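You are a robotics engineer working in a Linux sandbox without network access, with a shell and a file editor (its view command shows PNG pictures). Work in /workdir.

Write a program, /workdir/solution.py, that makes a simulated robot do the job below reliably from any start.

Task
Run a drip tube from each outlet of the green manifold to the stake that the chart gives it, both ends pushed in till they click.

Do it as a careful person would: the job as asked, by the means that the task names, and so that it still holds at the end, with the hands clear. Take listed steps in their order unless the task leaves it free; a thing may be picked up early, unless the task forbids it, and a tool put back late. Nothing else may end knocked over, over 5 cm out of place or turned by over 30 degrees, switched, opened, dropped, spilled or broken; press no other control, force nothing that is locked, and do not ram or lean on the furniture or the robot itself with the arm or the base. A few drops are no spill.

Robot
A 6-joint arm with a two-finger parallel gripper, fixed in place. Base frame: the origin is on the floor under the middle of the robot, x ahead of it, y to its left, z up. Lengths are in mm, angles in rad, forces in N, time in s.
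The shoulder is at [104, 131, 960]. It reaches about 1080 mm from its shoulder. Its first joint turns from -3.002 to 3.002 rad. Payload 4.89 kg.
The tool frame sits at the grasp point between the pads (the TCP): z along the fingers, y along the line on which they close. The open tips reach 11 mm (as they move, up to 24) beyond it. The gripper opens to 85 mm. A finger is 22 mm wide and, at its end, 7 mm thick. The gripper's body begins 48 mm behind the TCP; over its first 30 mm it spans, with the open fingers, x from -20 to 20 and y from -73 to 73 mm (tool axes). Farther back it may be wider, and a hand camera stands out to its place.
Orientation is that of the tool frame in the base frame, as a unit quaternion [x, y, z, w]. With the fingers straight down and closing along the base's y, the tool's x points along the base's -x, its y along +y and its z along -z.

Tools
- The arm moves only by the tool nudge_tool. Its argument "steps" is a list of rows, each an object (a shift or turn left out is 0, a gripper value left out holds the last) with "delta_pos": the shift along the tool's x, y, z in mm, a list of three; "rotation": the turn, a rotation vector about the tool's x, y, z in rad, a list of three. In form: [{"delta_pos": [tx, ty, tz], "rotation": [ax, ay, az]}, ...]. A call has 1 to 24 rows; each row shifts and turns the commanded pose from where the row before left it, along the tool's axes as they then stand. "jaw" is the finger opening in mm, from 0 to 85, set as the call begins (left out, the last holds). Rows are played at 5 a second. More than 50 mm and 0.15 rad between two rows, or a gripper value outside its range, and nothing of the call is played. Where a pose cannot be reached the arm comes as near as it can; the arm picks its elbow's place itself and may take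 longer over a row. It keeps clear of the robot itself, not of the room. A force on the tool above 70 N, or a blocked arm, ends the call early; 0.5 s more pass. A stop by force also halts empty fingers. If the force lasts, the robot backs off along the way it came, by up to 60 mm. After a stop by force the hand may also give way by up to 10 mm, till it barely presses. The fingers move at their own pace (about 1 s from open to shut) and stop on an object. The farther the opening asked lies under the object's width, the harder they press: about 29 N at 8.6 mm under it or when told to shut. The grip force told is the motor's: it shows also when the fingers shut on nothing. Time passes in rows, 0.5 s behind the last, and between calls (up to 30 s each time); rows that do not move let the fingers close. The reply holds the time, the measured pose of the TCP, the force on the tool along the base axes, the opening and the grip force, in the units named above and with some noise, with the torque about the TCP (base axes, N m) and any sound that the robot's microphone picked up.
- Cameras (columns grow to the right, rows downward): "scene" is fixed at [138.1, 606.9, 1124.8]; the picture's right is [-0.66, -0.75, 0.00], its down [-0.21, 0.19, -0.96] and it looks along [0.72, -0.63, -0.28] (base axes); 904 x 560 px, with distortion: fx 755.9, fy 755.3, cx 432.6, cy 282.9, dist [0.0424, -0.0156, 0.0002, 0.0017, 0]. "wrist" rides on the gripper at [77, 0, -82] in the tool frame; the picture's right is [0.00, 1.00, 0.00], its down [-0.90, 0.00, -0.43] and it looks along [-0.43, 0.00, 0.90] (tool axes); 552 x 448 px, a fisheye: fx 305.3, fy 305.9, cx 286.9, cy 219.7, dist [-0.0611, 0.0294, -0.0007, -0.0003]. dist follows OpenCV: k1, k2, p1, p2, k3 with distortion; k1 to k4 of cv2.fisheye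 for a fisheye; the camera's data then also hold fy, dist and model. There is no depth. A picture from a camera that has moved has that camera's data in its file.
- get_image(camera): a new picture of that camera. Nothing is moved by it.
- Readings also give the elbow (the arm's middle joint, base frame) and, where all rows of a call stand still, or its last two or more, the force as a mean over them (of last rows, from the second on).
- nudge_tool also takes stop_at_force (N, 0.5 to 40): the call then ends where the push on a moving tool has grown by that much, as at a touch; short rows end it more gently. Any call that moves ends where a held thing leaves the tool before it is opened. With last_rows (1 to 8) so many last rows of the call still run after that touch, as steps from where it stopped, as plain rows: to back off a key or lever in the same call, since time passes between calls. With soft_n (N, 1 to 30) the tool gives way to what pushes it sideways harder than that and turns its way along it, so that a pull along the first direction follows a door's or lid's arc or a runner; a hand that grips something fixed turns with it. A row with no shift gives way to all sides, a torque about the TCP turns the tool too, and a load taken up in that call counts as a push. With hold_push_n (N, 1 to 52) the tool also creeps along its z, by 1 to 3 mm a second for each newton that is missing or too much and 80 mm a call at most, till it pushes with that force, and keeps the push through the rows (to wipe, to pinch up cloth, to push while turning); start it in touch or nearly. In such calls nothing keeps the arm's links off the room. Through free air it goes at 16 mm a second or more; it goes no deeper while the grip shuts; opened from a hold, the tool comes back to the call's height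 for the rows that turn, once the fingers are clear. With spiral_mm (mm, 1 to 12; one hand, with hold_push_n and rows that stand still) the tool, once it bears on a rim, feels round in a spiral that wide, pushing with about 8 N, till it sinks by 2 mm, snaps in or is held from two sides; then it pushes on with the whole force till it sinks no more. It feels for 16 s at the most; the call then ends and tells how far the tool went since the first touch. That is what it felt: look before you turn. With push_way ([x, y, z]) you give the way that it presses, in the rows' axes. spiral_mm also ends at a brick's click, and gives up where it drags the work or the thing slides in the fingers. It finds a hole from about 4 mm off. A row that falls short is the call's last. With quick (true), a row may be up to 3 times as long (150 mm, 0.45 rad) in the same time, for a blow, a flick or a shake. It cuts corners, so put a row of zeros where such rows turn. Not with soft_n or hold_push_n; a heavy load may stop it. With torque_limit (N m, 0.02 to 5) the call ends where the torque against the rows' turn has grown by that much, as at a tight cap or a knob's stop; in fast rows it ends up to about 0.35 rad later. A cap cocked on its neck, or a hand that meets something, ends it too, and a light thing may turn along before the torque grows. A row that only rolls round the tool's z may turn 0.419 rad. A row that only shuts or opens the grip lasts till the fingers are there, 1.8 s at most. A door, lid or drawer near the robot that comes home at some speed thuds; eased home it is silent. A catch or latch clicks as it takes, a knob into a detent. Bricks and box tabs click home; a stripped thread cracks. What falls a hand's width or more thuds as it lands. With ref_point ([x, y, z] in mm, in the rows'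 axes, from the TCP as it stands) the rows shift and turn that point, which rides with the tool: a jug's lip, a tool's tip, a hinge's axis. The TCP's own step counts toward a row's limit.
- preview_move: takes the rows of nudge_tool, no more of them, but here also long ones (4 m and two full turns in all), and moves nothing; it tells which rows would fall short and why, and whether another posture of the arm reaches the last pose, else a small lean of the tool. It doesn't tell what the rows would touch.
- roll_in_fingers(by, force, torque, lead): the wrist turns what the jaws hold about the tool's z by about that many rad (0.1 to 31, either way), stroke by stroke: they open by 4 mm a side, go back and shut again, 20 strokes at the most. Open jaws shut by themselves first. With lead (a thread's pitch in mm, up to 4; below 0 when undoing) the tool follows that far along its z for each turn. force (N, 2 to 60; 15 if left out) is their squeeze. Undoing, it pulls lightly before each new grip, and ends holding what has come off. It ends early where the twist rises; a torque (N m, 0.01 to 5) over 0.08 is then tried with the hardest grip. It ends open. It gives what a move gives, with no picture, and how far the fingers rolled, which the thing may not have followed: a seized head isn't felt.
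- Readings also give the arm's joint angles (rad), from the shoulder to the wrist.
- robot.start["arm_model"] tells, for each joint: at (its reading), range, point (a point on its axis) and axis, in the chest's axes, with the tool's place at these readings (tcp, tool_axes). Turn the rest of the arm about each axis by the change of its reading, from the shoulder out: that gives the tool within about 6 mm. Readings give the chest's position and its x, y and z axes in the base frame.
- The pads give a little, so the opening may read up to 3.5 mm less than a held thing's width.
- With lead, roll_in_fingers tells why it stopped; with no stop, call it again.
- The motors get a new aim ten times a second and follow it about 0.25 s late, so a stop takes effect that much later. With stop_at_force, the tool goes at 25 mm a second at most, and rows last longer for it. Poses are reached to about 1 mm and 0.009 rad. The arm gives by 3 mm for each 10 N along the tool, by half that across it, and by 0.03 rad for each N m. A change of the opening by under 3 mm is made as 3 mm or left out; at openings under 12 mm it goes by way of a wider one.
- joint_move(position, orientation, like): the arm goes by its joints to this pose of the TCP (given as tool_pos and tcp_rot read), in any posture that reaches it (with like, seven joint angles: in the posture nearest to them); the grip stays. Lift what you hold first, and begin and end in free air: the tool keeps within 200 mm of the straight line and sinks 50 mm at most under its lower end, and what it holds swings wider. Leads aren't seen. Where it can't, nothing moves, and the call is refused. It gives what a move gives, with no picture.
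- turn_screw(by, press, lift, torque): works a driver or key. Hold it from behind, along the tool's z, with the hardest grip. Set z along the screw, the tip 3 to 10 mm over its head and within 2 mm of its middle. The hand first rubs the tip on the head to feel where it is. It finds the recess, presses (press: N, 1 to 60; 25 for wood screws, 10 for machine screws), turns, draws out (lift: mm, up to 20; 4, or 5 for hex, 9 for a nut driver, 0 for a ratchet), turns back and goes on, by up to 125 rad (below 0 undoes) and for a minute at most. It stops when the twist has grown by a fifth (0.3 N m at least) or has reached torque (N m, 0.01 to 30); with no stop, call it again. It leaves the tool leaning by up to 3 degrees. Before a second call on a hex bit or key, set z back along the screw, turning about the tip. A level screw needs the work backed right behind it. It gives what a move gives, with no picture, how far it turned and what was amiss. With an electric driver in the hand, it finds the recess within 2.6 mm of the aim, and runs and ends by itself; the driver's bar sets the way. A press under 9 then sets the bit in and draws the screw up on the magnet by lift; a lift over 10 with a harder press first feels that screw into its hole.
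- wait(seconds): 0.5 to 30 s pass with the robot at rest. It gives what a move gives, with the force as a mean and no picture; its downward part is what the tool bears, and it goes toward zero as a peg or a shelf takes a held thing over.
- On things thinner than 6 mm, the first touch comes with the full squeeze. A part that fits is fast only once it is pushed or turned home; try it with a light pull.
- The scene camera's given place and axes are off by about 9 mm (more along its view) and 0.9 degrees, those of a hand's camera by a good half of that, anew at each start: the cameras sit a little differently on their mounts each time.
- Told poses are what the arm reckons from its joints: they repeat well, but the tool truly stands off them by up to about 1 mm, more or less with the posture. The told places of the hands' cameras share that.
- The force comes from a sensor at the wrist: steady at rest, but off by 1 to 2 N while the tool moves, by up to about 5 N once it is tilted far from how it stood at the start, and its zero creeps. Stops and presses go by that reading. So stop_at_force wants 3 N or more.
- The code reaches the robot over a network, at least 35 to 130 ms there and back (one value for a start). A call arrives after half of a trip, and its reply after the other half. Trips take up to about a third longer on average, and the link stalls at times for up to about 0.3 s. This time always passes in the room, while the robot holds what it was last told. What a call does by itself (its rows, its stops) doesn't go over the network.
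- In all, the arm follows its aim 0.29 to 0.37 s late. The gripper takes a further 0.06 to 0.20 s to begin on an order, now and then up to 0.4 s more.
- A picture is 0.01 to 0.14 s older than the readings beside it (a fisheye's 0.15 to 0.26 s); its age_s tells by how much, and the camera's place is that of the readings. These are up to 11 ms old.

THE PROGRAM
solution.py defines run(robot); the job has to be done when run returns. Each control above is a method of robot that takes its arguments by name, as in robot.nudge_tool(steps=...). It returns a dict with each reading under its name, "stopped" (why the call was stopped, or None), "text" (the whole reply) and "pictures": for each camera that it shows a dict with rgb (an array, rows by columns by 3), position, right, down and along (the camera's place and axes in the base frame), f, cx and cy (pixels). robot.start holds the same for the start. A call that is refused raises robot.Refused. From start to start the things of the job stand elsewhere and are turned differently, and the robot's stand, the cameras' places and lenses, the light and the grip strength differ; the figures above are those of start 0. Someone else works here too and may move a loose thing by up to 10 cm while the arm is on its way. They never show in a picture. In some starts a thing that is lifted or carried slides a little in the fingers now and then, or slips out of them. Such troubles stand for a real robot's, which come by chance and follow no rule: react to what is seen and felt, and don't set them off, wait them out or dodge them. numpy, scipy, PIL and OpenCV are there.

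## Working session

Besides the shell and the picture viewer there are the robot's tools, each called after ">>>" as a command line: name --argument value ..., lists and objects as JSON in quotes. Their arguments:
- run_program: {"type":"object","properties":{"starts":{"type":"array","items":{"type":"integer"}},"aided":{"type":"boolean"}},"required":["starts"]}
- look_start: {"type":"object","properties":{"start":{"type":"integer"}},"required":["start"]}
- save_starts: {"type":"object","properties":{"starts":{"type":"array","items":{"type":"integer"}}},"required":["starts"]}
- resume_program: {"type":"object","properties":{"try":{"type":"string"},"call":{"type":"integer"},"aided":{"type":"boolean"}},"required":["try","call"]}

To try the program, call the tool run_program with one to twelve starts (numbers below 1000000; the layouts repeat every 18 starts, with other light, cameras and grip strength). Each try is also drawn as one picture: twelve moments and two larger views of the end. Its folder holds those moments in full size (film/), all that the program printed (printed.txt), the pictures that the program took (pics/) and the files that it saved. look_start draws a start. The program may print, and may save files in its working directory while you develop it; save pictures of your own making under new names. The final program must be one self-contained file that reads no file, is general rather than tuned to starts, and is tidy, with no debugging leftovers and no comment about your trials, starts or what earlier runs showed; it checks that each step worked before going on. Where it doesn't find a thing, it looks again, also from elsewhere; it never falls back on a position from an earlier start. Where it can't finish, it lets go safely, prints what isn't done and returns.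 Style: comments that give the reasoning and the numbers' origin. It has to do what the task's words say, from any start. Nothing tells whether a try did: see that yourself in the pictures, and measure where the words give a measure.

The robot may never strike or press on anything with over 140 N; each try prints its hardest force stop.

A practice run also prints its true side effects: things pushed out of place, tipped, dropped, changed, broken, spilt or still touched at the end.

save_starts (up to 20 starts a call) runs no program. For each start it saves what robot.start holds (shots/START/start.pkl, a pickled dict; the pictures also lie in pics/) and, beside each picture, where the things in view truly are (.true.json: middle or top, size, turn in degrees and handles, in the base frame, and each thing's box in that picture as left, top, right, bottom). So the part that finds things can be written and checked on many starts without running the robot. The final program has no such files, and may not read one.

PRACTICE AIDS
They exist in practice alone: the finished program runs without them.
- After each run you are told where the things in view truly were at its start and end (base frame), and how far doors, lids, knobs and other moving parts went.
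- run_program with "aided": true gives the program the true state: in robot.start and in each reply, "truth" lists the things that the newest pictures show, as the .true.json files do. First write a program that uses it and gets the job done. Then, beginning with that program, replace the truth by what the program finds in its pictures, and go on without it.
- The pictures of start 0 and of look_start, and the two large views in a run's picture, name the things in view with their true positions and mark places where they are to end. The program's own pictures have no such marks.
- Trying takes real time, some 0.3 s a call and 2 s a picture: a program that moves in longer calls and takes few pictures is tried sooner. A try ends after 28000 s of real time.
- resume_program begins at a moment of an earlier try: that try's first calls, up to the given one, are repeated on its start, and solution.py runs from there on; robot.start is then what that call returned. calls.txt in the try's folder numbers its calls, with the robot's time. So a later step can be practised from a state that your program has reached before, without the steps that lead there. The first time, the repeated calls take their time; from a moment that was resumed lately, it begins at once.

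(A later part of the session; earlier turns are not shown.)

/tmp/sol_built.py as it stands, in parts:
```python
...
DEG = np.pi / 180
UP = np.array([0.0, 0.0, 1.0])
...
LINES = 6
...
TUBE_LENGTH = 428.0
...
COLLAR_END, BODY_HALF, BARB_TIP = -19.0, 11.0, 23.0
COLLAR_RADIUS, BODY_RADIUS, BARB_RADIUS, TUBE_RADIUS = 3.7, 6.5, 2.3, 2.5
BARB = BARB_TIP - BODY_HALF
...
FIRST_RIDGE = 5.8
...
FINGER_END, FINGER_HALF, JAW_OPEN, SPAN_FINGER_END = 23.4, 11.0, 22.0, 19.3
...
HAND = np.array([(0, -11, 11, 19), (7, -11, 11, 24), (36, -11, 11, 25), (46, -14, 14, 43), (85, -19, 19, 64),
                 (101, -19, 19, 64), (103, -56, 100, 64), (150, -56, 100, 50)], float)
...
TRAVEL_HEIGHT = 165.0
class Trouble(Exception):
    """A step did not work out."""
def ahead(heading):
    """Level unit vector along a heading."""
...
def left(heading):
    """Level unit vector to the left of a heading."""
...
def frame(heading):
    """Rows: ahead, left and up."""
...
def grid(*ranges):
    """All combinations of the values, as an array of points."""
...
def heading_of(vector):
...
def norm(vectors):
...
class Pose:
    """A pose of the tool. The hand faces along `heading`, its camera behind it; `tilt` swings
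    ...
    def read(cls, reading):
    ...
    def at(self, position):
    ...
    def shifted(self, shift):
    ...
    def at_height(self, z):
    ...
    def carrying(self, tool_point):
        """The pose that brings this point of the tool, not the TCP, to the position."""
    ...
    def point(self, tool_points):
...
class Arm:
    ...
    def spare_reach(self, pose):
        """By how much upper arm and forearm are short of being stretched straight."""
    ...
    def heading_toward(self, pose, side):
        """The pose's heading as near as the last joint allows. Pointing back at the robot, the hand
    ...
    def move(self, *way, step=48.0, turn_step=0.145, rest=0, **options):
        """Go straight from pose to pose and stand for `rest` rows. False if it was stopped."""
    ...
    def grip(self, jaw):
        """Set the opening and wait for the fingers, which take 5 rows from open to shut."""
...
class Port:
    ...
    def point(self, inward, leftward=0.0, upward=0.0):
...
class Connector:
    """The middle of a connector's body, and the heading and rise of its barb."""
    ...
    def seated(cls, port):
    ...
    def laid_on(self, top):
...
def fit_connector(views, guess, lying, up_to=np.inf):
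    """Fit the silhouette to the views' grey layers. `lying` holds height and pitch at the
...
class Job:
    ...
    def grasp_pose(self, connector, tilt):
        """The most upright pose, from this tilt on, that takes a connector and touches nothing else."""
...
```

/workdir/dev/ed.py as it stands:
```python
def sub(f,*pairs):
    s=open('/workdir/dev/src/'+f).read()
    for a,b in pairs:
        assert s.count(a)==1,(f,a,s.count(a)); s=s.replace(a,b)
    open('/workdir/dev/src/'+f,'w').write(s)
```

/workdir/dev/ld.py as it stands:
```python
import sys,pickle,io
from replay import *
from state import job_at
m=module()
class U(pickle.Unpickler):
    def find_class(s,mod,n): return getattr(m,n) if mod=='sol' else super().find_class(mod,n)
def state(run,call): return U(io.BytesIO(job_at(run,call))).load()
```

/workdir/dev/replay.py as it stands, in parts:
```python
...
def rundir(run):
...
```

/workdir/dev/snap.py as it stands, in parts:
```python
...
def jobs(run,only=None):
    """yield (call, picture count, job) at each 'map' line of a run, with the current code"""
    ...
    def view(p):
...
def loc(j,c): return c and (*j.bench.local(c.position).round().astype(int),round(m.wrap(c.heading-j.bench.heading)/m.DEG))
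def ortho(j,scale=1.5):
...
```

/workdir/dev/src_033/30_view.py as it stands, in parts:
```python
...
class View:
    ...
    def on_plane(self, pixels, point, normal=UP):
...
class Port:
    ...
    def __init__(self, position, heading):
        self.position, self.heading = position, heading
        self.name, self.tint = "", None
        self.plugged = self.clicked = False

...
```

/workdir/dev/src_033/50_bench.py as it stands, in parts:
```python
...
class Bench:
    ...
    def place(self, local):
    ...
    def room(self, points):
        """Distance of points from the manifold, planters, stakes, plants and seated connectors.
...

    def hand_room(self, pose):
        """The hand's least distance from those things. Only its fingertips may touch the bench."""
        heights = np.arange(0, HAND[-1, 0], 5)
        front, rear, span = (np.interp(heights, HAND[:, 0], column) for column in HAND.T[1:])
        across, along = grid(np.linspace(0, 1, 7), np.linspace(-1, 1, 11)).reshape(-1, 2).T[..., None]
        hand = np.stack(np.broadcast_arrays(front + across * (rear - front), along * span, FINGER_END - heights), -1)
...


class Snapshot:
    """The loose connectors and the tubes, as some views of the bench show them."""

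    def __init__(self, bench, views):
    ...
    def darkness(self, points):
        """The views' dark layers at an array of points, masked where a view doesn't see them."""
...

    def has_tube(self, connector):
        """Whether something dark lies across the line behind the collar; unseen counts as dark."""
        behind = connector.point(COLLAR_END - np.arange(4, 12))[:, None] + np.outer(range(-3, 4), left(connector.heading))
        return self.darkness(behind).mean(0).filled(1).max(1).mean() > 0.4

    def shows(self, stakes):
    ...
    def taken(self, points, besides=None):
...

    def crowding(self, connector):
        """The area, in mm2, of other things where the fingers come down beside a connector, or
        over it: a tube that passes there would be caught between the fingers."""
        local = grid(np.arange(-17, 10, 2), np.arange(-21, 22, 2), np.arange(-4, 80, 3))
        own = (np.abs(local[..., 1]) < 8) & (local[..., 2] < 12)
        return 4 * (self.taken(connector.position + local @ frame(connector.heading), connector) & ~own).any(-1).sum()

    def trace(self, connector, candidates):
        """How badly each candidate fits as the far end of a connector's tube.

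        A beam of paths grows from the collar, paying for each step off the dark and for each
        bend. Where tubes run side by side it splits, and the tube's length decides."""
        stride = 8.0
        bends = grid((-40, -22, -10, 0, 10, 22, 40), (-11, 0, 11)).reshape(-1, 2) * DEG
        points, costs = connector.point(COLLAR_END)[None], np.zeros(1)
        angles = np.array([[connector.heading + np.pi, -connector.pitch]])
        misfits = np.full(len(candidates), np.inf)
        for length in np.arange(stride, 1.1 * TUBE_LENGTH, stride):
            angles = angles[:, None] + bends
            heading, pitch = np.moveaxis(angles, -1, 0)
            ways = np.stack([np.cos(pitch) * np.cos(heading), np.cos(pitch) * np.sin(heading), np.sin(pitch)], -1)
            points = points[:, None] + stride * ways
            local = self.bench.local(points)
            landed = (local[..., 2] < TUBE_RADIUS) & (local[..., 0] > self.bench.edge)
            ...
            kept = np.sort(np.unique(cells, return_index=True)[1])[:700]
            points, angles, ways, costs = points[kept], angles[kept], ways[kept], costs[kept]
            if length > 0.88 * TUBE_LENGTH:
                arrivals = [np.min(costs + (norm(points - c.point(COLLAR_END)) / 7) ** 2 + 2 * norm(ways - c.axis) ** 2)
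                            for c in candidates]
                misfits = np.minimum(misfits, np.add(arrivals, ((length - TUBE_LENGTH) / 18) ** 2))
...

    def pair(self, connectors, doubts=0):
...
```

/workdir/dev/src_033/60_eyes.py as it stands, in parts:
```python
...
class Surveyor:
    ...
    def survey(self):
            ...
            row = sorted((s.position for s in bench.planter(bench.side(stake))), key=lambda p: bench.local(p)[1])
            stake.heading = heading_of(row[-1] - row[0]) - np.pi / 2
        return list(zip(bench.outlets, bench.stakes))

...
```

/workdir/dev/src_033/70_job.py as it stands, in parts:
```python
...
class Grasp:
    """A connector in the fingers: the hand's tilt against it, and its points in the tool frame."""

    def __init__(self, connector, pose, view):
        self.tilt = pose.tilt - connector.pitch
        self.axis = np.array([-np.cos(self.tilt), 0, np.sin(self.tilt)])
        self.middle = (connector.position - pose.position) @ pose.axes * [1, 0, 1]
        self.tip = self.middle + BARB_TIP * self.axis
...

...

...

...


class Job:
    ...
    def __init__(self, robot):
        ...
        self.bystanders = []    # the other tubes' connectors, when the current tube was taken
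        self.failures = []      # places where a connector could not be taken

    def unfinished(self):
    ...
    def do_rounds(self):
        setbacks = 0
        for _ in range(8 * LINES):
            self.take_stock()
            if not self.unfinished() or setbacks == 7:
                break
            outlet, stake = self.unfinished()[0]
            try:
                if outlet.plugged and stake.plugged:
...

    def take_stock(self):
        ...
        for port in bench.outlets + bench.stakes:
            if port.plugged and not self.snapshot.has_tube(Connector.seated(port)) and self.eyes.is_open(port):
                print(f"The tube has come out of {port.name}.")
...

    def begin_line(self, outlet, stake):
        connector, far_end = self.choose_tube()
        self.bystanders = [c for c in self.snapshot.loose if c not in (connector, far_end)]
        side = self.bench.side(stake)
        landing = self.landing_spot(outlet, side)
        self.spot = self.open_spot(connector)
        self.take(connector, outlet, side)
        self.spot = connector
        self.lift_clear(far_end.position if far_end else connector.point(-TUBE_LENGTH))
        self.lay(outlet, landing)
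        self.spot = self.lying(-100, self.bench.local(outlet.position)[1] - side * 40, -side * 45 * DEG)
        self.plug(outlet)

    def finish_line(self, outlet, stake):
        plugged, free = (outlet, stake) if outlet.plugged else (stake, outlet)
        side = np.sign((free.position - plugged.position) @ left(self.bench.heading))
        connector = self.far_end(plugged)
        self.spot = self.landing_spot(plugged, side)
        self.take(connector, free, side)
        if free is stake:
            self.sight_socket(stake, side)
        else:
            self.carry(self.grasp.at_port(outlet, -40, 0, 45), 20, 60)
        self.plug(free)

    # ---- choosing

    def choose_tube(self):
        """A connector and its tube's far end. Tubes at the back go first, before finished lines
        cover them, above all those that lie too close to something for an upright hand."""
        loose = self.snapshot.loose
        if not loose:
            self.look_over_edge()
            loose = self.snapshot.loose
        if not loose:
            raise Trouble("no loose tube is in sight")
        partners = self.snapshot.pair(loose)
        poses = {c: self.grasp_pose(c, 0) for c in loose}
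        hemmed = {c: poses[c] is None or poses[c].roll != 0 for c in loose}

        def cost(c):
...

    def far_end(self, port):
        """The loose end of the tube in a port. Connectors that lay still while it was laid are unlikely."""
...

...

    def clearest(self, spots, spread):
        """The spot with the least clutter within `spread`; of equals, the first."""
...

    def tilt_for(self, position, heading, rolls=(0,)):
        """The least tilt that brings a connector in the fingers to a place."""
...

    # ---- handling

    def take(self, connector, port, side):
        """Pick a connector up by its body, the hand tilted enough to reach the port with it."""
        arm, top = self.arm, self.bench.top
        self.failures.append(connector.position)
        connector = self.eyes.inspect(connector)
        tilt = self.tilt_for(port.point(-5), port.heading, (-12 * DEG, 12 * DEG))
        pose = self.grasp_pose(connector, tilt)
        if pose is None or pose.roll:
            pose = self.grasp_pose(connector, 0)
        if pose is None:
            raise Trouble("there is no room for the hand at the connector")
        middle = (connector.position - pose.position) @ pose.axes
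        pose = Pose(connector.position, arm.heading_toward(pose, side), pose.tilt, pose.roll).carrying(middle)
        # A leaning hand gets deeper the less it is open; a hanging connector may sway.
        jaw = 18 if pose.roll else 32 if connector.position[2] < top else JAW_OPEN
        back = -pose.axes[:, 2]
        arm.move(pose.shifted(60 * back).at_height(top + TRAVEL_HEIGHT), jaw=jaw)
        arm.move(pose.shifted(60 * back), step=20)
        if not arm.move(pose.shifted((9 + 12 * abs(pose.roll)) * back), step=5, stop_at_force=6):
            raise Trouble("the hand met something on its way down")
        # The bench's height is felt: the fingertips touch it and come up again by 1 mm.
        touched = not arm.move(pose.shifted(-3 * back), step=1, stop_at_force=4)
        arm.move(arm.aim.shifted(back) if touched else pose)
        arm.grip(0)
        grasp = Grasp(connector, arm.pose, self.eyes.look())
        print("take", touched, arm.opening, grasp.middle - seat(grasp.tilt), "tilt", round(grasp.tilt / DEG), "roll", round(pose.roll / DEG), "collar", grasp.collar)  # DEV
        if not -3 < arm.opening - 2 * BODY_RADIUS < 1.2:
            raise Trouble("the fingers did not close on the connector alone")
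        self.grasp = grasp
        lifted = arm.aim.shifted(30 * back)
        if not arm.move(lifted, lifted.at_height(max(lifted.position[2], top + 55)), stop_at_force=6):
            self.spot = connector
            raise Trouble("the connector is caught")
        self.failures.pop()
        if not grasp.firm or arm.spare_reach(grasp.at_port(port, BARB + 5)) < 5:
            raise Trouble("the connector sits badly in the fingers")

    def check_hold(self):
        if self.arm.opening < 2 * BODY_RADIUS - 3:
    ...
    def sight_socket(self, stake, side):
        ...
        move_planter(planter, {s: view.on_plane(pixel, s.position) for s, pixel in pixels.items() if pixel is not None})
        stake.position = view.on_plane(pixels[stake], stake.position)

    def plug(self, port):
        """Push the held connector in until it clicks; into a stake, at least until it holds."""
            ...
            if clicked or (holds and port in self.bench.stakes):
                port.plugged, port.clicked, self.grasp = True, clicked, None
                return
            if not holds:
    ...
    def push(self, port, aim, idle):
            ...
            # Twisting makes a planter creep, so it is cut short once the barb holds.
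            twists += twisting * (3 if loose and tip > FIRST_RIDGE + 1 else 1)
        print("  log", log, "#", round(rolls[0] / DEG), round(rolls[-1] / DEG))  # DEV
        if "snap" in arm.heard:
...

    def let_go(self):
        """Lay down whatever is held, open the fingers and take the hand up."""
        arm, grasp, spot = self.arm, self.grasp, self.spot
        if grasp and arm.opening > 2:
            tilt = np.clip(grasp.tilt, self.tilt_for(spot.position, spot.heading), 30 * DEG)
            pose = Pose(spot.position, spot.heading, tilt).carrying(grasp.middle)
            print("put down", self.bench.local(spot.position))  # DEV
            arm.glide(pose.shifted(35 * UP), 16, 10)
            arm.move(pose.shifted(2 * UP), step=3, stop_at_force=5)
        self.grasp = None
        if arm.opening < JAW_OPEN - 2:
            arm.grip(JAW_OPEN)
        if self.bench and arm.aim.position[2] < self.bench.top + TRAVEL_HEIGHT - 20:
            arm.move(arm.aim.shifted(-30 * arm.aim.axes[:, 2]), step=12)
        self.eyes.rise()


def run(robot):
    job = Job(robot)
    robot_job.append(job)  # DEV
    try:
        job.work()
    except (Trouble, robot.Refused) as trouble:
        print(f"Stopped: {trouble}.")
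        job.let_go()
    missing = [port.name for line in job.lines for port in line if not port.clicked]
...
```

```bash
cd /workdir/dev; python3 - <<'E'
from ed import sub
sub('50_bench.py',
('''    def crowding(self, connector):
        """The area, in mm2, of other things where the fingers come down beside a connector, or
        over it: a tube that passes there would be caught between the fingers."""
        local = grid(np.arange(-17, 10, 2), np.arange(-21, 22, 2), np.arange(-4, 80, 3))
        own = (np.abs(local[..., 1]) < 8) & (local[..., 2] < 12)
        return 4 * (self.taken(connector.position + local @ frame(connector.heading), connector) & ~own).any(-1).sum()

    def trace(self, connector, candidates):
        """How badly each candidate fits as the far end of a connector's tube.

        A beam of paths grows from the collar, paying for each step off the dark and for each
        bend. Where tubes run side by side it splits, and the tube's length decides."""
        stride = 8.0
        bends = grid((-40, -22, -10, 0, 10, 22, 40), (-11, 0, 11)).reshape(-1, 2) * DEG
        points, costs = connector.point(COLLAR_END)[None], np.zeros(1)
        angles = np.array([[connector.heading + np.pi, -connector.pitch]])
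        misfits = np.full(len(candidates), np.inf)
        for length in np.arange(stride, 1.1 * TUBE_LENGTH, stride):
''','''    def crowding(self, connector, pose):
        """The area, in mm2, of other things in the fingers' way to a connector, or between them,
        where a tube would be caught. A tube right across makes about 120."""
        points = pose.point(grid(range(-13, 14, 2), range(-21, 22, 2), FINGER_END - np.arange(1, 110, 3)))
        own = norm(np.cross(points - connector.position, connector.axis)) < BODY_RADIUS + 3
        own |= (np.abs((points - connector.position) @ frame(connector.heading)[1:].T) < (8, 12)).all(-1)
        return 4 * (self.taken(points, connector) & ~own).any(-1).sum()

    def follow(self, connector, up_to):
        """Grow a beam of paths from a connector's collar, which pay for each step off the dark and
        for each bend. After each step, yields their length, points, last directions and costs."""
        stride = 8.0
        bends = grid((-40, -22, -10, 0, 10, 22, 40), (-11, 0, 11)).reshape(-1, 2) * DEG
        paths, costs = connector.point(COLLAR_END)[None, None], np.zeros(1)
        angles = np.array([[connector.heading + np.pi, -connector.pitch]])
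        for length in np.arange(stride, up_to, stride):
'''),
('''            points = points[:, None] + stride * ways
''','''            points = paths[:, -1:] + stride * ways
'''),
('''            points, angles, ways, costs = points[kept], angles[kept], ways[kept], costs[kept]
            if length > 0.88 * TUBE_LENGTH:
                arrivals = [np.min(costs + (norm(points - c.point(COLLAR_END)) / 7) ** 2 + 2 * norm(ways - c.axis) ** 2)
''','''            paths = np.concatenate([paths[order[kept] // len(bends)], points[kept, None]], 1)
            angles, costs = angles[kept], costs[kept]
            yield length, paths, ways[kept], costs

    def course(self, connector, up_to):
        """Points along the first stretch of a connector's tube."""
        return [paths[0] for _, paths, _, _ in self.follow(connector, up_to)][-1]

    def trace(self, connector, candidates):
        """How badly each candidate fits as the far end of a connector's tube. Where tubes run
        side by side the beam splits, and the tube's length decides."""
        misfits = np.full(len(candidates), np.inf)
        for length, paths, ways, costs in self.follow(connector, 1.1 * TUBE_LENGTH):
            if length > 0.88 * TUBE_LENGTH:
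                arrivals = [np.min(costs + (norm(paths[:, -1] - c.point(COLLAR_END)) / 7) ** 2 + 2 * norm(ways - c.axis) ** 2)
'''))
E
cat > t_crowd.py <<'E'
from snap import *
for run in sys.argv[1:]:
    L=open(rundir(run)+'/out.txt').read().split('\n'); out=[]
    for c,p,j in jobs(run):
        i=[k for k,l in enumerate(L) if l.startswith(f'[c{c} ') and '] map' in l][0]
        seg=list(m.itertools.takewhile(lambda l:'] map' not in l,L[i+1:]))
        ins=[l for l in seg if '] inspect' in l]
        if not ins: continue
        q=int(re.search(r' p(\d+)',ins[0])[1]); pos=j.bench.place([float(x) for x in re.findall(r'-?\d+\.?\d*',ins[0].split('inspect')[1])[:3]])
        if not j.snapshot.loose: continue
        con=min(j.snapshot.loose,key=lambda x:m.norm(x.position-pos)); V=[j.view(q-1),j.view(q)]
        fit=m.fit_connector(V,con,False)
        if fit.position[2]<j.bench.top+8.7 and abs(fit.pitch)<5*m.DEG: fit=m.fit_connector(V,fit.laid_on(j.bench.top),True)
        tk=[l for l in seg if '] take' in l]; tilt=int(re.search(r'tilt (-?\d+)',tk[0])[1]) if tk else 0
        pose=j.grasp_pose(fit,min(tilt,26)*m.DEG)
        if pose is None: continue
        a=j.snapshot.crowding(fit,pose); j.snapshot.views=j.snapshot.views+V; b=j.snapshot.crowding(fit,pose)
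        sb=[l.split(': ',1)[1][:28] for l in seg if 'Setback' in l]
        out.append(f'c{c}:{a}/{b}'+(f' [{sb[0]}]' if sb else ''))
    print(run,' '.join(out))
E
(python3 t_crowd.py 33_4 > /tmp/a.txt 2>&1 & python3 t_crowd.py 33_0 33_5 33_13 >/tmp/b.txt 2>&1; wait); cat /tmp/a.txt /tmp/b.txt
```

```text
33_4 c45:0/0 [the connector sits badly in ] c72:0/0 c115:0/0 c171:0/0 c214:0/0 c265:0/0 c308:0/0 c363:0/0 c406:0/0 c464:0/0 c510:0/0 c554:280/192 [the tube is caught.] c609:44/44 [the fingers did not close on] c635:48/44 [the fingers did not close on] c659:56/52 [the fingers did not close on] c685:68/68 [the connector slipped out of] c724:0/0 c782:300/232 [the tube is caught.] c813:304/208 [the tube is caught.] c844:8/4 c911:264/140 [the tube is caught.] c990:0/0 c1043:312/144 [the tube is caught.] c1074:308/172 [the tube is caught.] c1105:260/160 [the tube is caught.] c1136:200/140 [the tube is caught.] c1167:212/124 [the tube is caught.] c1198:220/148 [the tube is caught.] c1229:120/92 [the tube is caught.]
33_0 c45:0/0 c90:0/0 c135:0/0 c180:0/0 c226:0/0 c270:0/0 c313:0/0 c357:0/0 c403:0/0 c448:0/0 c492:320/220 [the hand met something on it] c511:232/192 [the tube is caught.] c568:244/232 [the fingers did not close on] c616:144/144 [the connector sits badly in ]
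33_5 c45:0/0 [the connector sits badly in ] c72:0/0 c116:0/0 c163:0/0 c208:0/0 c252:0/0 c296:0/0 c340:0/0 c383:0/0 c426:60/60 [the fingers did not close on] c450:84/84 [the fingers did not close on] c474:228/172 [the connector sits badly in ] c501:0/0 c545:0/0 c591:0/0 c635:0/0
33_13 c45:0/0 [the connector sits badly in ] c72:0/0 c116:0/0 c175:0/0 c219:0/0 c273:0/0 c317:0/0 c368:0/0 c412:0/0 c471:0/0 c514:20/0
```

```bash
cd /workdir/dev; python3 - <<'E'
from ed import sub
import re
sub('50_bench.py',
('''    def hand_room(self, pose):
        """The hand's least distance from those things. Only its fingertips may touch the bench."""
        heights = np.arange(0, HAND[-1, 0], 5)
        front, rear, span = (np.interp(heights, HAND[:, 0], column) for column in HAND.T[1:])
''','''    def hand_room(self, pose, jaw=JAW_OPEN):
        """The hand's least distance from those things. Only its fingertips may touch the bench."""
        heights = np.arange(0, HAND[-1, 0], 5)
        front, rear, span = (np.interp(heights, HAND[:, 0], column) for column in HAND.T[1:])
        span += np.interp(heights, HAND[3:5, 0], ((jaw - JAW_OPEN) / 2, 0))
'''),
('''

class Snapshot:''','''
    def covers(self, line, position):
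        """Whether a place is within 40 mm of a finished line's loop: about half an ellipse
        between its ports, as long as the tube less its sag."""
        a, b = (self.local(Connector.seated(port).point(COLLAR_END))[:2] for port in line)
        half = abs(a[1] - b[1]) / 2
        reach = np.sqrt(max(2 * ((TUBE_LENGTH - 28) / np.pi) ** 2 - half ** 2, 60 ** 2))
        depth, aside = self.local(position)[:2] - (a + b) / 2
        return (max(0, -depth) / (reach + 40)) ** 3 + (abs(aside) / (half + 40)) ** 3 < 1


class Snapshot:'''),
('''    def has_tube(self, connector):
        """Whether something dark lies across the line behind the collar; unseen counts as dark."""
        behind = connector.point(COLLAR_END - np.arange(4, 12))[:, None] + np.outer(range(-3, 4), left(connector.heading))
        return self.darkness(behind).mean(0).filled(1).max(1).mean() > 0.4
''','''    def has_tube(self, connector, play=3):
        """Whether something dark lies across the line behind the collar; unseen counts as dark."""
        across = np.outer(range(-play, play + 1), left(connector.heading))
        behind = connector.point(COLLAR_END - play - np.arange(1, 9))[:, None] + across
        return self.darkness(behind).max(2).mean(0).filled(1).mean() > 0.4
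'''))
s=open('src/70_job.py').read()
a=s.index('    def begin_line'); b=s.index('    def far_end')
s=s[:a]+'''    def begin_line(self, outlet, stake):
        connector, far_end, rivals = self.choose_tube()
        side = self.bench.side(stake)
        self.spot = self.open_spot(connector, rivals)
        if rivals:
            return self.draw_out(self.inspect(connector), side)
        self.bystanders = [c for c in self.snapshot.loose if c not in (connector, far_end)]
        landing = self.landing_spot(outlet, side)
        self.take(connector, outlet, side)
        self.lift_clear(far_end.position if far_end else connector.point(-TUBE_LENGTH))
        self.lay(outlet, landing)
        self.spot = self.lying(-100, self.bench.local(outlet.position)[1] - side * 40, -side * 45 * DEG)
        self.plug(outlet)

    def finish_line(self, outlet, stake):
        plugged, free = (outlet, stake) if outlet.plugged else (stake, outlet)
        side = np.sign((free.position - plugged.position) @ left(self.bench.heading))
        connector = self.far_end(plugged)
        self.spot = self.landing_spot(plugged, side)
        self.take(connector, free, side)
        if free is stake:
            self.sight_socket(stake, side)
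        else:
            self.carry(self.grasp.at_port(outlet, -40, 0, 45), 20, 60)
        self.plug(free)

    # ---- choosing

    def lasts(self, connector):
        """How many more lines can be run before a loop covers a connector; below 0 if one does."""
        first = next((k for k, line in enumerate(self.lines) if self.bench.covers(line, connector.position)), LINES)
        return first - sum(outlet.plugged and stake.plugged for outlet, stake in self.lines)

    def attempts_at(self, connector):
        return sum(norm(connector.position - place) < 15 for place in self.attempts)

    def choose_tube(self):
        """A connector, its tube's far end, and how many other tubes can't wait either.

        A tube can wait until loops cover both of its ends. Of the tubes that can go first without
        another one waiting too long, the easiest is chosen."""
        if not self.snapshot.loose:
            self.look_over_edge()
        loose = self.snapshot.loose
        if not loose:
            raise Trouble("no loose tube is in sight")
        partners = self.snapshot.pair(loose)
        loose = [c for c in loose if partners[c] or c.match > 0.85] or loose
        poses = {c: self.grasp_pose(c, 0) for c in loose}
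        tubes = {c: frozenset({c, partners[c] or c}) for c in loose}
        waits = {tube: max([0] + [self.lasts(end) for end in tube if poses[end]]) for tube in tubes.values()}
        due = next((wait for turn, wait in enumerate(sorted(waits.values())) if wait <= turn), LINES)

        def cost(c):
            # In the unit of crowding. What was laid down last lies on top, where others would hook it.
            depth, _, height = self.bench.local(c.position)
            effort = min(400, 3 * self.snapshot.crowding(c, poses[c]) + 7 * abs(poses[c].roll) / DEG) if poses[c] else 450
            return (effort + 250 * self.attempts_at(c) + 100 * (partners[c] is None) + 500 * max(0, 0.88 - c.match)
                    + 4 * abs(height - BODY_RADIUS) + 700 * (waits[tubes[c]] > due) + 25 * waits[tubes[c]] - 0.1 * depth
                    - 200 * (self.spot is not None and norm(c.position - self.spot.position) < 40))

        best = min(loose, key=cost)
        print("A", self.bench.local(best.position).round(), partners[best] and self.bench.local(partners[best].position).round(), round(cost(best)), poses[best] and self.snapshot.crowding(best, poses[best]), "wait", waits[tubes[best]], sorted(waits.values()))  # DEV
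        urgent = [tube for tube, wait in waits.items() if wait == 0]
        return best, partners[best], len(urgent) - 1 if tubes[best] in urgent and len(self.attempts) < 3 else 0

'''+s[b:]
a=s.index('    def clearest'); b=s.index('    def tilt_for')
s=s[:a]+'''    def clutter(self, spot, spread):
        """How much is in the way within `spread` of a spot. A tube across it makes about 30."""
        area = grid(range(-30 - spread, 20 + spread, 3), range(-22 - spread // 2, 23 + spread // 2, 3), range(-4, 50, 4))
        return (self.snapshot.taken(spot.position + area @ frame(spot.heading)).any(-1).sum()
                + 8 * max(0, 85 + spread - self.bench.room(spot.position)))

    def landing_spot(self, port, side):
        """Where the far end of a tube in a port lies at ease, well inside the bench's edge."""
        aside = self.bench.local(port.position)[1] + side * 330
        spots = [self.lying(self.bench.edge + margin, aside, side * 90 * DEG) for margin in (120, 135, 105, 150, 90, 75)]
        return min(spots, key=lambda spot: self.clutter(spot, 30) // 8)

    def open_spot(self, connector, lasting):
        """A clear place near a connector that stays uncovered for so many lines. The tube should
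        be pulled there, as a push might send its other end over the bench's edge."""
        anchor = self.snapshot.course(connector, 250)[-1]
        way = np.sign((connector.position - anchor) @ left(self.bench.heading))

        def cost(spot):
            pushed = norm(connector.position - anchor) - norm(spot.position - anchor)
            return (self.clutter(spot, 6) + 0.1 * norm(spot.position - connector.position) + 0.4 * max(0, pushed)
                    + 100 * (self.lasts(spot) < lasting))

        return min((self.lying(depth, aside, way * 90 * DEG) for depth in range(-110, self.bench.edge + 70, -20)
                    for aside in range(-440, 441, 40)), key=cost)

'''+s[b:]
a=s.index('    # ---- handling'); b=s.index('    def check_hold')
s=s[:a]+'''    # ---- handling

    def inspect(self, connector):
        self.attempts.append(connector.position)
        return self.eyes.inspect(connector)

    def take(self, connector, port, side):
        """Pick a connector up by its body, the hand tilted enough to reach the port with it."""
        connector = self.inspect(connector)
        pose = self.grasp_pose(connector, self.tilt_for(port.point(-5), port.heading, (-12 * DEG, 12 * DEG)))
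        if (pose is None or abs(pose.roll) > 11 * DEG or self.snapshot.crowding(connector, pose) > 35
                or self.attempts_at(connector) > 2):
            self.draw_out(connector, side)
            raise Trouble("the connector has to be moved into the open first")
        self.close_on(connector, pose, side, 2 * BODY_RADIUS)
        if not self.grasp.firm or self.arm.spare_reach(self.grasp.at_port(port, BARB + 5)) < 5:
            raise Trouble("the connector sits badly in the fingers")

    def draw_out(self, connector, side):
        """Get any hold on a connector or on its half of the tube, to move it to `spot`."""
        bench, course = self.bench, self.snapshot.course(connector, TUBE_LENGTH / 2)
        holds = [connector] + [Connector(point, heading_of(way), np.arcsin(way[2] / norm(way)) / 2)
                               for point, way in zip((course[1:-3] + course[3:-1]) / 2, course[:-4] - course[4:])]
        choices = []
        for hold in holds:
            on_tube = hold is not connector
            # What is propped up gives way under the hand, so the fingers reach 12 mm past it.
            sunk = np.clip(hold.position[2] - bench.top - BODY_RADIUS, -TUBE_RADIUS - 2, 12)
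            hold = Connector(hold.position - sunk * UP, hold.heading, hold.pitch)
            pose, along = self.grasp_pose(hold, 0), norm(hold.position - connector.position)
            # Rolled farther, one finger would pass over the tube.
            if pose and not (on_tube and abs(pose.roll) > 6 * DEG):
                cost = self.snapshot.crowding(hold, pose) + 0.25 * along + 60 * (self.attempts_at(hold) - (not on_tube))
                choices.append((cost, along, hold, pose, TUBE_RADIUS if on_tube else BODY_RADIUS))
        if not choices or (self.attempts_at(connector) > 2 and bench.room(connector.position) < 45):
            return self.rake(holds)
        cost, along, hold, pose, radius = min(choices, key=lambda choice: choice[0])
        print("draw", round(cost), round(along), bench.local(hold.position).round(), len(choices))  # DEV
        if radius == TUBE_RADIUS:
            self.attempts.append(hold.position)
        self.close_on(hold, pose, side, 2 * radius)
        self.grasp.behind = along

    def rake(self, holds):
        """Draw a tube away from a wall with the shut fingers, which lean in and get behind it as
        far as there is room. Their lower edge is 7.5 mm beside the tool's axis."""
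        arm, bench = self.arm, self.bench
        for behind, hold, roll in itertools.product((10, 7, 4, 1), holds, (25, 32, 40)):
            side = np.sign(left(hold.heading) @ ahead(bench.heading))
            inward = side * left(hold.heading)
            pose = Pose(hold.position + behind * inward, hold.heading, 0, side * roll * DEG).at_height(bench.top + 1)
            pose = pose.carrying([0, -side * 7.5, FINGER_END])
            if arm.spare_reach(pose) > 8 and min(bench.hand_room(pose.shifted(up * UP), 0) for up in (0, 15)) > 2:
                print("rake", behind, bench.local(hold.position).round(), roll)  # DEV
                self.come_down(pose.shifted(15 * UP), 0)
                arm.move(pose, step=1, stop_at_force=4)
                self.eyes.look()  # DEV
                arm.move(arm.aim.shifted(0.5 * UP - 60 * inward), step=4, stop_at_force=7)
                print("raked", bench.local(arm.pose.point([0, -side * 7.5, FINGER_END])), arm.reading["stopped"])  # DEV
                self.eyes.look()  # DEV
                arm.move(arm.aim.carrying([0, 0, 25]), step=12)
                return
        raise Trouble("there is no room for the hand at the tube")

    def come_down(self, pose, jaw):
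        """Bring the hand to a pose from above, the last of the way along its fingers."""
        arm = self.arm
        arm.move(pose.carrying([0, 0, 80]).at_height(self.bench.top + TRAVEL_HEIGHT), jaw=jaw)
        arm.move(pose.carrying([0, 0, 80]), pose.carrying([0, 0, 45]), step=20)
        if not arm.move(pose, step=5, stop_at_force=6):
            raise Trouble("the hand met something on its way down")

    def close_on(self, hold, pose, side, width):
        """Grip a connector or a tube of that width, and lift it."""
        arm, top = self.arm, self.bench.top
        middle = (hold.position - pose.position) @ pose.axes
        pose = Pose(hold.position, arm.heading_toward(pose, side), pose.tilt, pose.roll).carrying(middle)
        # A leaning hand gets deeper the less it is open; a hanging connector may sway.
        jaw = width + 5 if pose.roll else 32 if hold.position[2] < top else JAW_OPEN
        self.come_down(pose.carrying([0, 0, 9 + 12 * abs(pose.roll)]), max(jaw, 13))
        # The bench's height is felt: the fingertips touch it and come up again by 1 mm.
        touched = not arm.move(pose.carrying([0, 0, -3]), step=1, stop_at_force=4)
        arm.move(arm.aim.carrying([0, 0, 1]) if touched else pose)
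        arm.grip(0)
        grasp = Grasp(hold, arm.pose, self.eyes.look())
        print("take", touched, arm.opening, grasp.middle - seat(grasp.tilt), "tilt", round(grasp.tilt / DEG), "roll", round(pose.roll / DEG), "collar", grasp.collar)  # DEV
        if not -3 < arm.opening - width < 1.2:
            raise Trouble("the fingers did not get hold of one thing alone")
        self.grasp = grasp
        # Among loops, the hand leaves all the way as it came.
        lifted = arm.aim.carrying([0, 0, 115 if self.lasts(hold) < 0 else 30])
        if not arm.move(lifted, lifted.at_height(max(lifted.position[2], top + 55)), stop_at_force=5):
            self.spot = hold
            raise Trouble("the tube is caught")

'''+s[b:]
a=s.index('    def let_go'); b=s.index('def run(robot)')
s=s[:a]+'''    def let_go(self):
        """Lay down whatever is held, open the fingers and take the hand up."""
        arm, grasp = self.arm, self.grasp
        if grasp and arm.opening > 2:
            # If the tube won't come along, it goes back to where it was.
            for spot in (Connector(self.spot.point(-grasp.behind), self.spot.heading), grasp.origin):
                tilt = np.clip(grasp.tilt, self.tilt_for(spot.position, spot.heading), 30 * DEG)
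                pose = self.grasp_pose(spot, tilt) or Pose(spot.position, spot.heading, tilt)
                pose = pose.at(spot.position).carrying(grasp.middle)
                height = np.clip(arm.aim.position[2] - pose.position[2], 35, 115)
                print("put down", self.bench.local(spot.position))  # DEV
                if arm.move(pose.carrying([0, 0, height]), step=10, stop_at_force=5):
                    arm.move(pose.carrying([0, 0, 2]), step=4, stop_at_force=5)
                    break
        self.grasp = None
        if arm.opening < JAW_OPEN - 2:
            arm.grip(JAW_OPEN)
        if self.bench:
            below = self.bench.top + TRAVEL_HEIGHT - arm.aim.position[2]
            if below > 20:
                arm.move(arm.aim.carrying([0, 0, max(30, below - 60)]), step=15)
        self.eyes.rise()


'''+s[b:]
open('src/70_job.py','w').write(s)
sub('70_job.py',
('''    """A connector in the fingers: the hand's tilt against it, and its points in the tool frame."""

    def __init__(self, connector, pose, view):
''','''    """A connector in the fingers: the hand's tilt against it, and its points in the tool frame.
    If they hold its tube instead, `behind` tells how far from it."""

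    def __init__(self, connector, pose, view):
        self.origin, self.behind = connector, 0.0
'''),
('''        self.failures = []      # places where a connector could not be taken
''','''        self.attempts = []      # where the hand has reached since an end last went in
'''),
('''        setbacks = 0
        for _ in range(8 * LINES):
            self.take_stock()
            if not self.unfinished() or setbacks == 7:
                break
''','''        setbacks = 0
        for _ in range(8 * LINES):
            self.take_stock()
            if not self.unfinished() or setbacks == 7:
                break
            if self.arm.reading["time"] > 2300: break  # DEV
'''),
('''not self.snapshot.has_tube(Connector.seated(port)) and''','''not self.snapshot.has_tube(Connector.seated(port), 8) and'''),
('''                port.plugged, port.clicked, self.grasp = True, clicked, None
''','''                port.plugged, port.clicked = True, clicked
                self.grasp, self.spot, self.attempts = None, None, []
'''),
('''            twists += twisting * (3 if loose and tip > FIRST_RIDGE + 1 else 1)
''','''            twists += twisting * (6 + 3 * port.crept if loose and tip > FIRST_RIDGE + 1 else 1)
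'''),
('''        stake.position = view.on_plane(pixels[stake], stake.position)
''','''        stake.position = view.on_plane(pixels[stake], stake.position)
        stake.crept = max(norm(s.position - s.home) for s in planter) // 2
'''))
sub('30_view.py',('''        self.name, self.tint = "", None
''','''        self.name, self.tint, self.home, self.crept = "", None, position, 0
'''))
sub('60_eyes.py',('''            stake.heading = heading_of(row[-1] - row[0]) - np.pi / 2
''','''            stake.home, stake.heading = stake.position, heading_of(row[-1] - row[0]) - np.pi / 2
'''))
E
cat > t_draw.py <<'E'
from snap import *
class Stop(Exception): pass
ims=[]
for arg in sys.argv[1:]:
    run,calls=arg.split(':'); calls=[int(x) for x in calls.split(',')]
    for c,p,j in jobs(run,lambda k,c,j:c in calls):
        print('==',run,c,[q.name for q in j.bench.outlets+j.bench.stakes if q.plugged!=j.snapshot.has_tube(m.Connector.seated(q),8)]); t=time.time()
        im,px=ortho(j,1.0); o,s=j.unfinished()[0]
        if o.plugged: con=j.far_end(o); j.spot=j.landing_spot(o,j.bench.side(s))
        else:
            con,far,r=j.choose_tube(); j.spot=j.open_spot(con,r); print('rivals',r,loc(j,j.spot),time.time()-t)
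        def close_on(hold,pose,side,width): cv2.circle(im,px(hold.position),12,(0,0,255),2); print('hold',round(pose.tilt/m.DEG),round(pose.roll/m.DEG)); raise Stop
        def come_down(pose,jaw): cv2.circle(im,px(pose.point([0,0,23])),12,(255,0,255),2); raise Stop
        j.close_on=close_on; j.come_down=come_down
        for x in [con]+[x for x in j.snapshot.loose if x is not con and (j.grasp_pose(x,0) is None or j.snapshot.crowding(x,j.grasp_pose(x,0))>35)]:
            for q in j.snapshot.course(x,214): cv2.circle(im,px(q),1,(0,255,255),-1)
            try: print(loc(j,x),end=' '); j.draw_out(x,1)
            except (Stop,m.Trouble) as e: print(e,end='')
        cv2.arrowedLine(im,px(con.position),px(j.spot.position),(0,255,0),1); print(time.time()-t)
        ims.append(cv2.resize(im,None,fx=.8,fy=.8,interpolation=cv2.INTER_AREA))
if len(ims)%2: ims.append(ims[0]*0)
cv2.imwrite('/tmp/o.png',np.vstack([np.hstack(ims[i:i+2]) for i in range(0,len(ims),2)]))
E
python3 t_draw.py 33_13:45 33_4:45,554,635 33_0:492 33_5:426
```

```text
== 33_13 45 []
A [-25.  93.   6.] [ -60. -364.    6.] 239 32 wait 0 [0, 3, 3, 4, 6, 6]
rivals 0 (-170, 160, 6, 90) 9.178665161132812
(-25, 93, 6, 86) draw -28 0 [-25.  93.   6.] 1
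hold 4 -20
(-95, 199, 6, 80) draw 88 0 [-95. 199.   6.] 24
hold 4 0
(-58, -224, 6, -77) draw 4 0 [ -58. -224.    6.] 22
hold 34 10
(-129, -154, 6, -92) draw -16 0 [-129. -154.    6.] 24
hold 4 0
(-112, 304, 6, 85) draw 93 66 [-112.  238.    6.] 24
hold 8 0
(-60, -364, 6, -91) rake 10 [ -60. -364.    6.] 32
(-132, 306, 6, 86) draw 27 106 [-136.  200.    6.] 24
hold 4 0
19.566757202148438
== 33_4 45 []
A [-52. 310.   6.] [-126. -127.    6.] 80 0 wait 3 [1, 3, 4, 5, 6, 6]
rivals 0 (-110, 320, 6, 90) 8.927728652954102
(-52, 310, 6, 49) draw -60 0 [-52. 310.   6.] 24
hold 4 0
(-39, 148, 6, 68) draw 36 0 [-39. 148.   6.] 24
hold 4 -5
(-126, -127, 6, -114) draw 11 43 [-109.  -88.    6.] 24
hold 4 0
(-20, -178, 6, -91) rake 10 [ -18. -136.    7.] 40
14.573858499526978
== 33_4 554 []
A [-42. 328.   6.] None 504 208 wait 0 [0]
rivals 0 (-110, 440, 6, 90) 1.927518606185913
(-42, 328, 6, 6) draw 17 66 [-108.  326.    6.] 24
hold 3 0
2.7372214794158936
== 33_4 635 []Traceback (most recent call last):
  File "/workdir/dev/t_draw.py", line 9, in <module>
    if o.plugged: con=j.far_end(o); j.spot=j.landing_spot(o,j.bench.side(s))
                      ~~~~~~~~~^^^
  File "/tmp/sol_built.py", line 1121, in far_end
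    print("B", end and (self.bench.local(end.position).round(), round(wrap(end.heading - self.bench.heading) / DEG), self.snapshot.crowding(end)), np.sort(self.snapshot.trace(seated, loose) + doubts)[:3])  # DEV
                                                                                                                     ~~~~~~~~~~~~~~~~~~~~~~^^^^^
TypeError: Snapshot.crowding() missing 1 required positional argument: 'pose'
```

View /tmp/o.png

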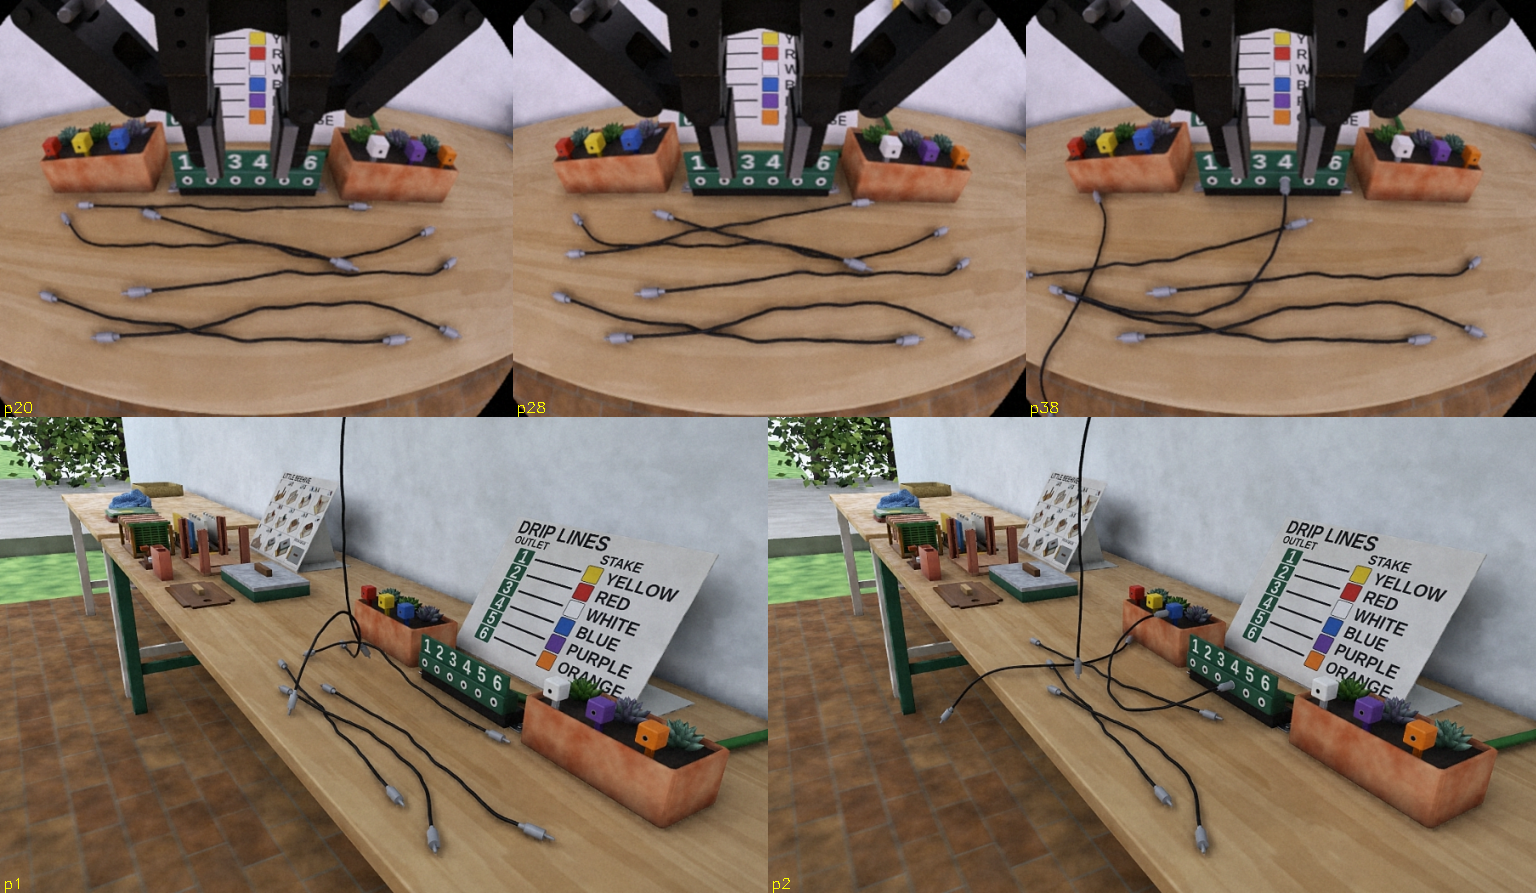

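```bash
cd /workdir/dev; python3 - <<'E'
from ed import sub
sub('70_job.py',(", self.snapshot.crowding(end)), np.sort","), np.sort"))
E
python3 t_draw.py 33_13:45 33_4:171,554,635 33_0:492 33_5:426
```

```text
== 33_13 45 []
A [-25.  93.   6.] [ -60. -364.    6.] 239 32 wait 0 [0, 3, 3, 4, 6, 6]
rivals 0 (-170, 160, 6, 90) 8.613046407699585
(-25, 93, 6, 86) draw -28 0 [-25.  93.   6.] 1
hold 4 -20
(-95, 199, 6, 80) draw 88 0 [-95. 199.   6.] 24
hold 4 0
(-58, -224, 6, -77) draw 4 0 [ -58. -224.    6.] 22
hold 34 10
(-129, -154, 6, -92) draw -16 0 [-129. -154.    6.] 24
hold 4 0
(-112, 304, 6, 85) draw 93 66 [-112.  238.    6.] 24
hold 8 0
(-60, -364, 6, -91) rake 10 [ -60. -364.    6.] 32
(-132, 306, 6, 86) draw 27 106 [-136.  200.    6.] 24
hold 4 0
18.68989658355713
== 33_4 171 []
A [ -0. 319.  12.] None 571 None wait 0 [0, 4, 5, 5, 5]
rivals 0 (-110, 440, 6, 90) 6.536792755126953
(0, 319, 12, 44) draw 9 35 [-25. 295.   6.] 23
hold 19 0
(-170, 137, 6, 102) draw -4 0 [-170.  137.    6.] 24
hold 4 0
(-56, -36, 6, -66) draw 11 43 [-70.   4.   6.] 24
hold 8 0
(-198, 278, 6, 82) draw 11 43 [-201.  236.    6.] 24
hold 5 0
9.980053901672363
== 33_4 554 []
A [-42. 328.   6.] None 504 200 wait 0 [0]
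rivals 0 (-110, 440, 6, 90) 1.7956643104553223
(-42, 328, 6, 6) draw 17 66 [-108.  326.    6.] 24
hold 3 0
2.5356030464172363
== 33_4 635 []
B (array([-100.,  253.,   24.]), -38) [ 4.49 53.58]
(-100, 253, 24, -38) draw 23 91 [-188.  264.    6.] 24
hold 10 0
3.4335594177246094
== 33_0 492 []
A [-118.  175.    6.] [ -90. -282.    6.] 423 300 wait 0 [0]
rivals 0 (-210, 160, 6, 90) 2.5292770862579346
(-118, 175, 6, 91) draw 50 202 [-100.  -26.    6.] 24
hold 4 0
(-90, -282, 6, -96) draw 11 43 [ -83. -240.    6.] 21
hold 8 5
4.65790057182312
== 33_5 426 []
A [-210. -271.    6.] [-166.  159.    6.] 275 68 wait 2 [2, 2]
rivals 0 (-170, -280, 6, -90) 3.780503511428833
(-210, -271, 6, -77) draw 8 0 [-210. -271.    6.] 24
hold 4 0
(-179, 189, 6, 92) draw 32 130 [-180.   59.    6.] 24
hold 4 0
(-237, -264, 6, -101) draw 19 58 [-224. -207.    6.] 24
hold 4 0
(-166, 159, 6, 63) draw 44 176 [-184.  -16.    6.] 24
hold 4 0
7.202495574951172
```

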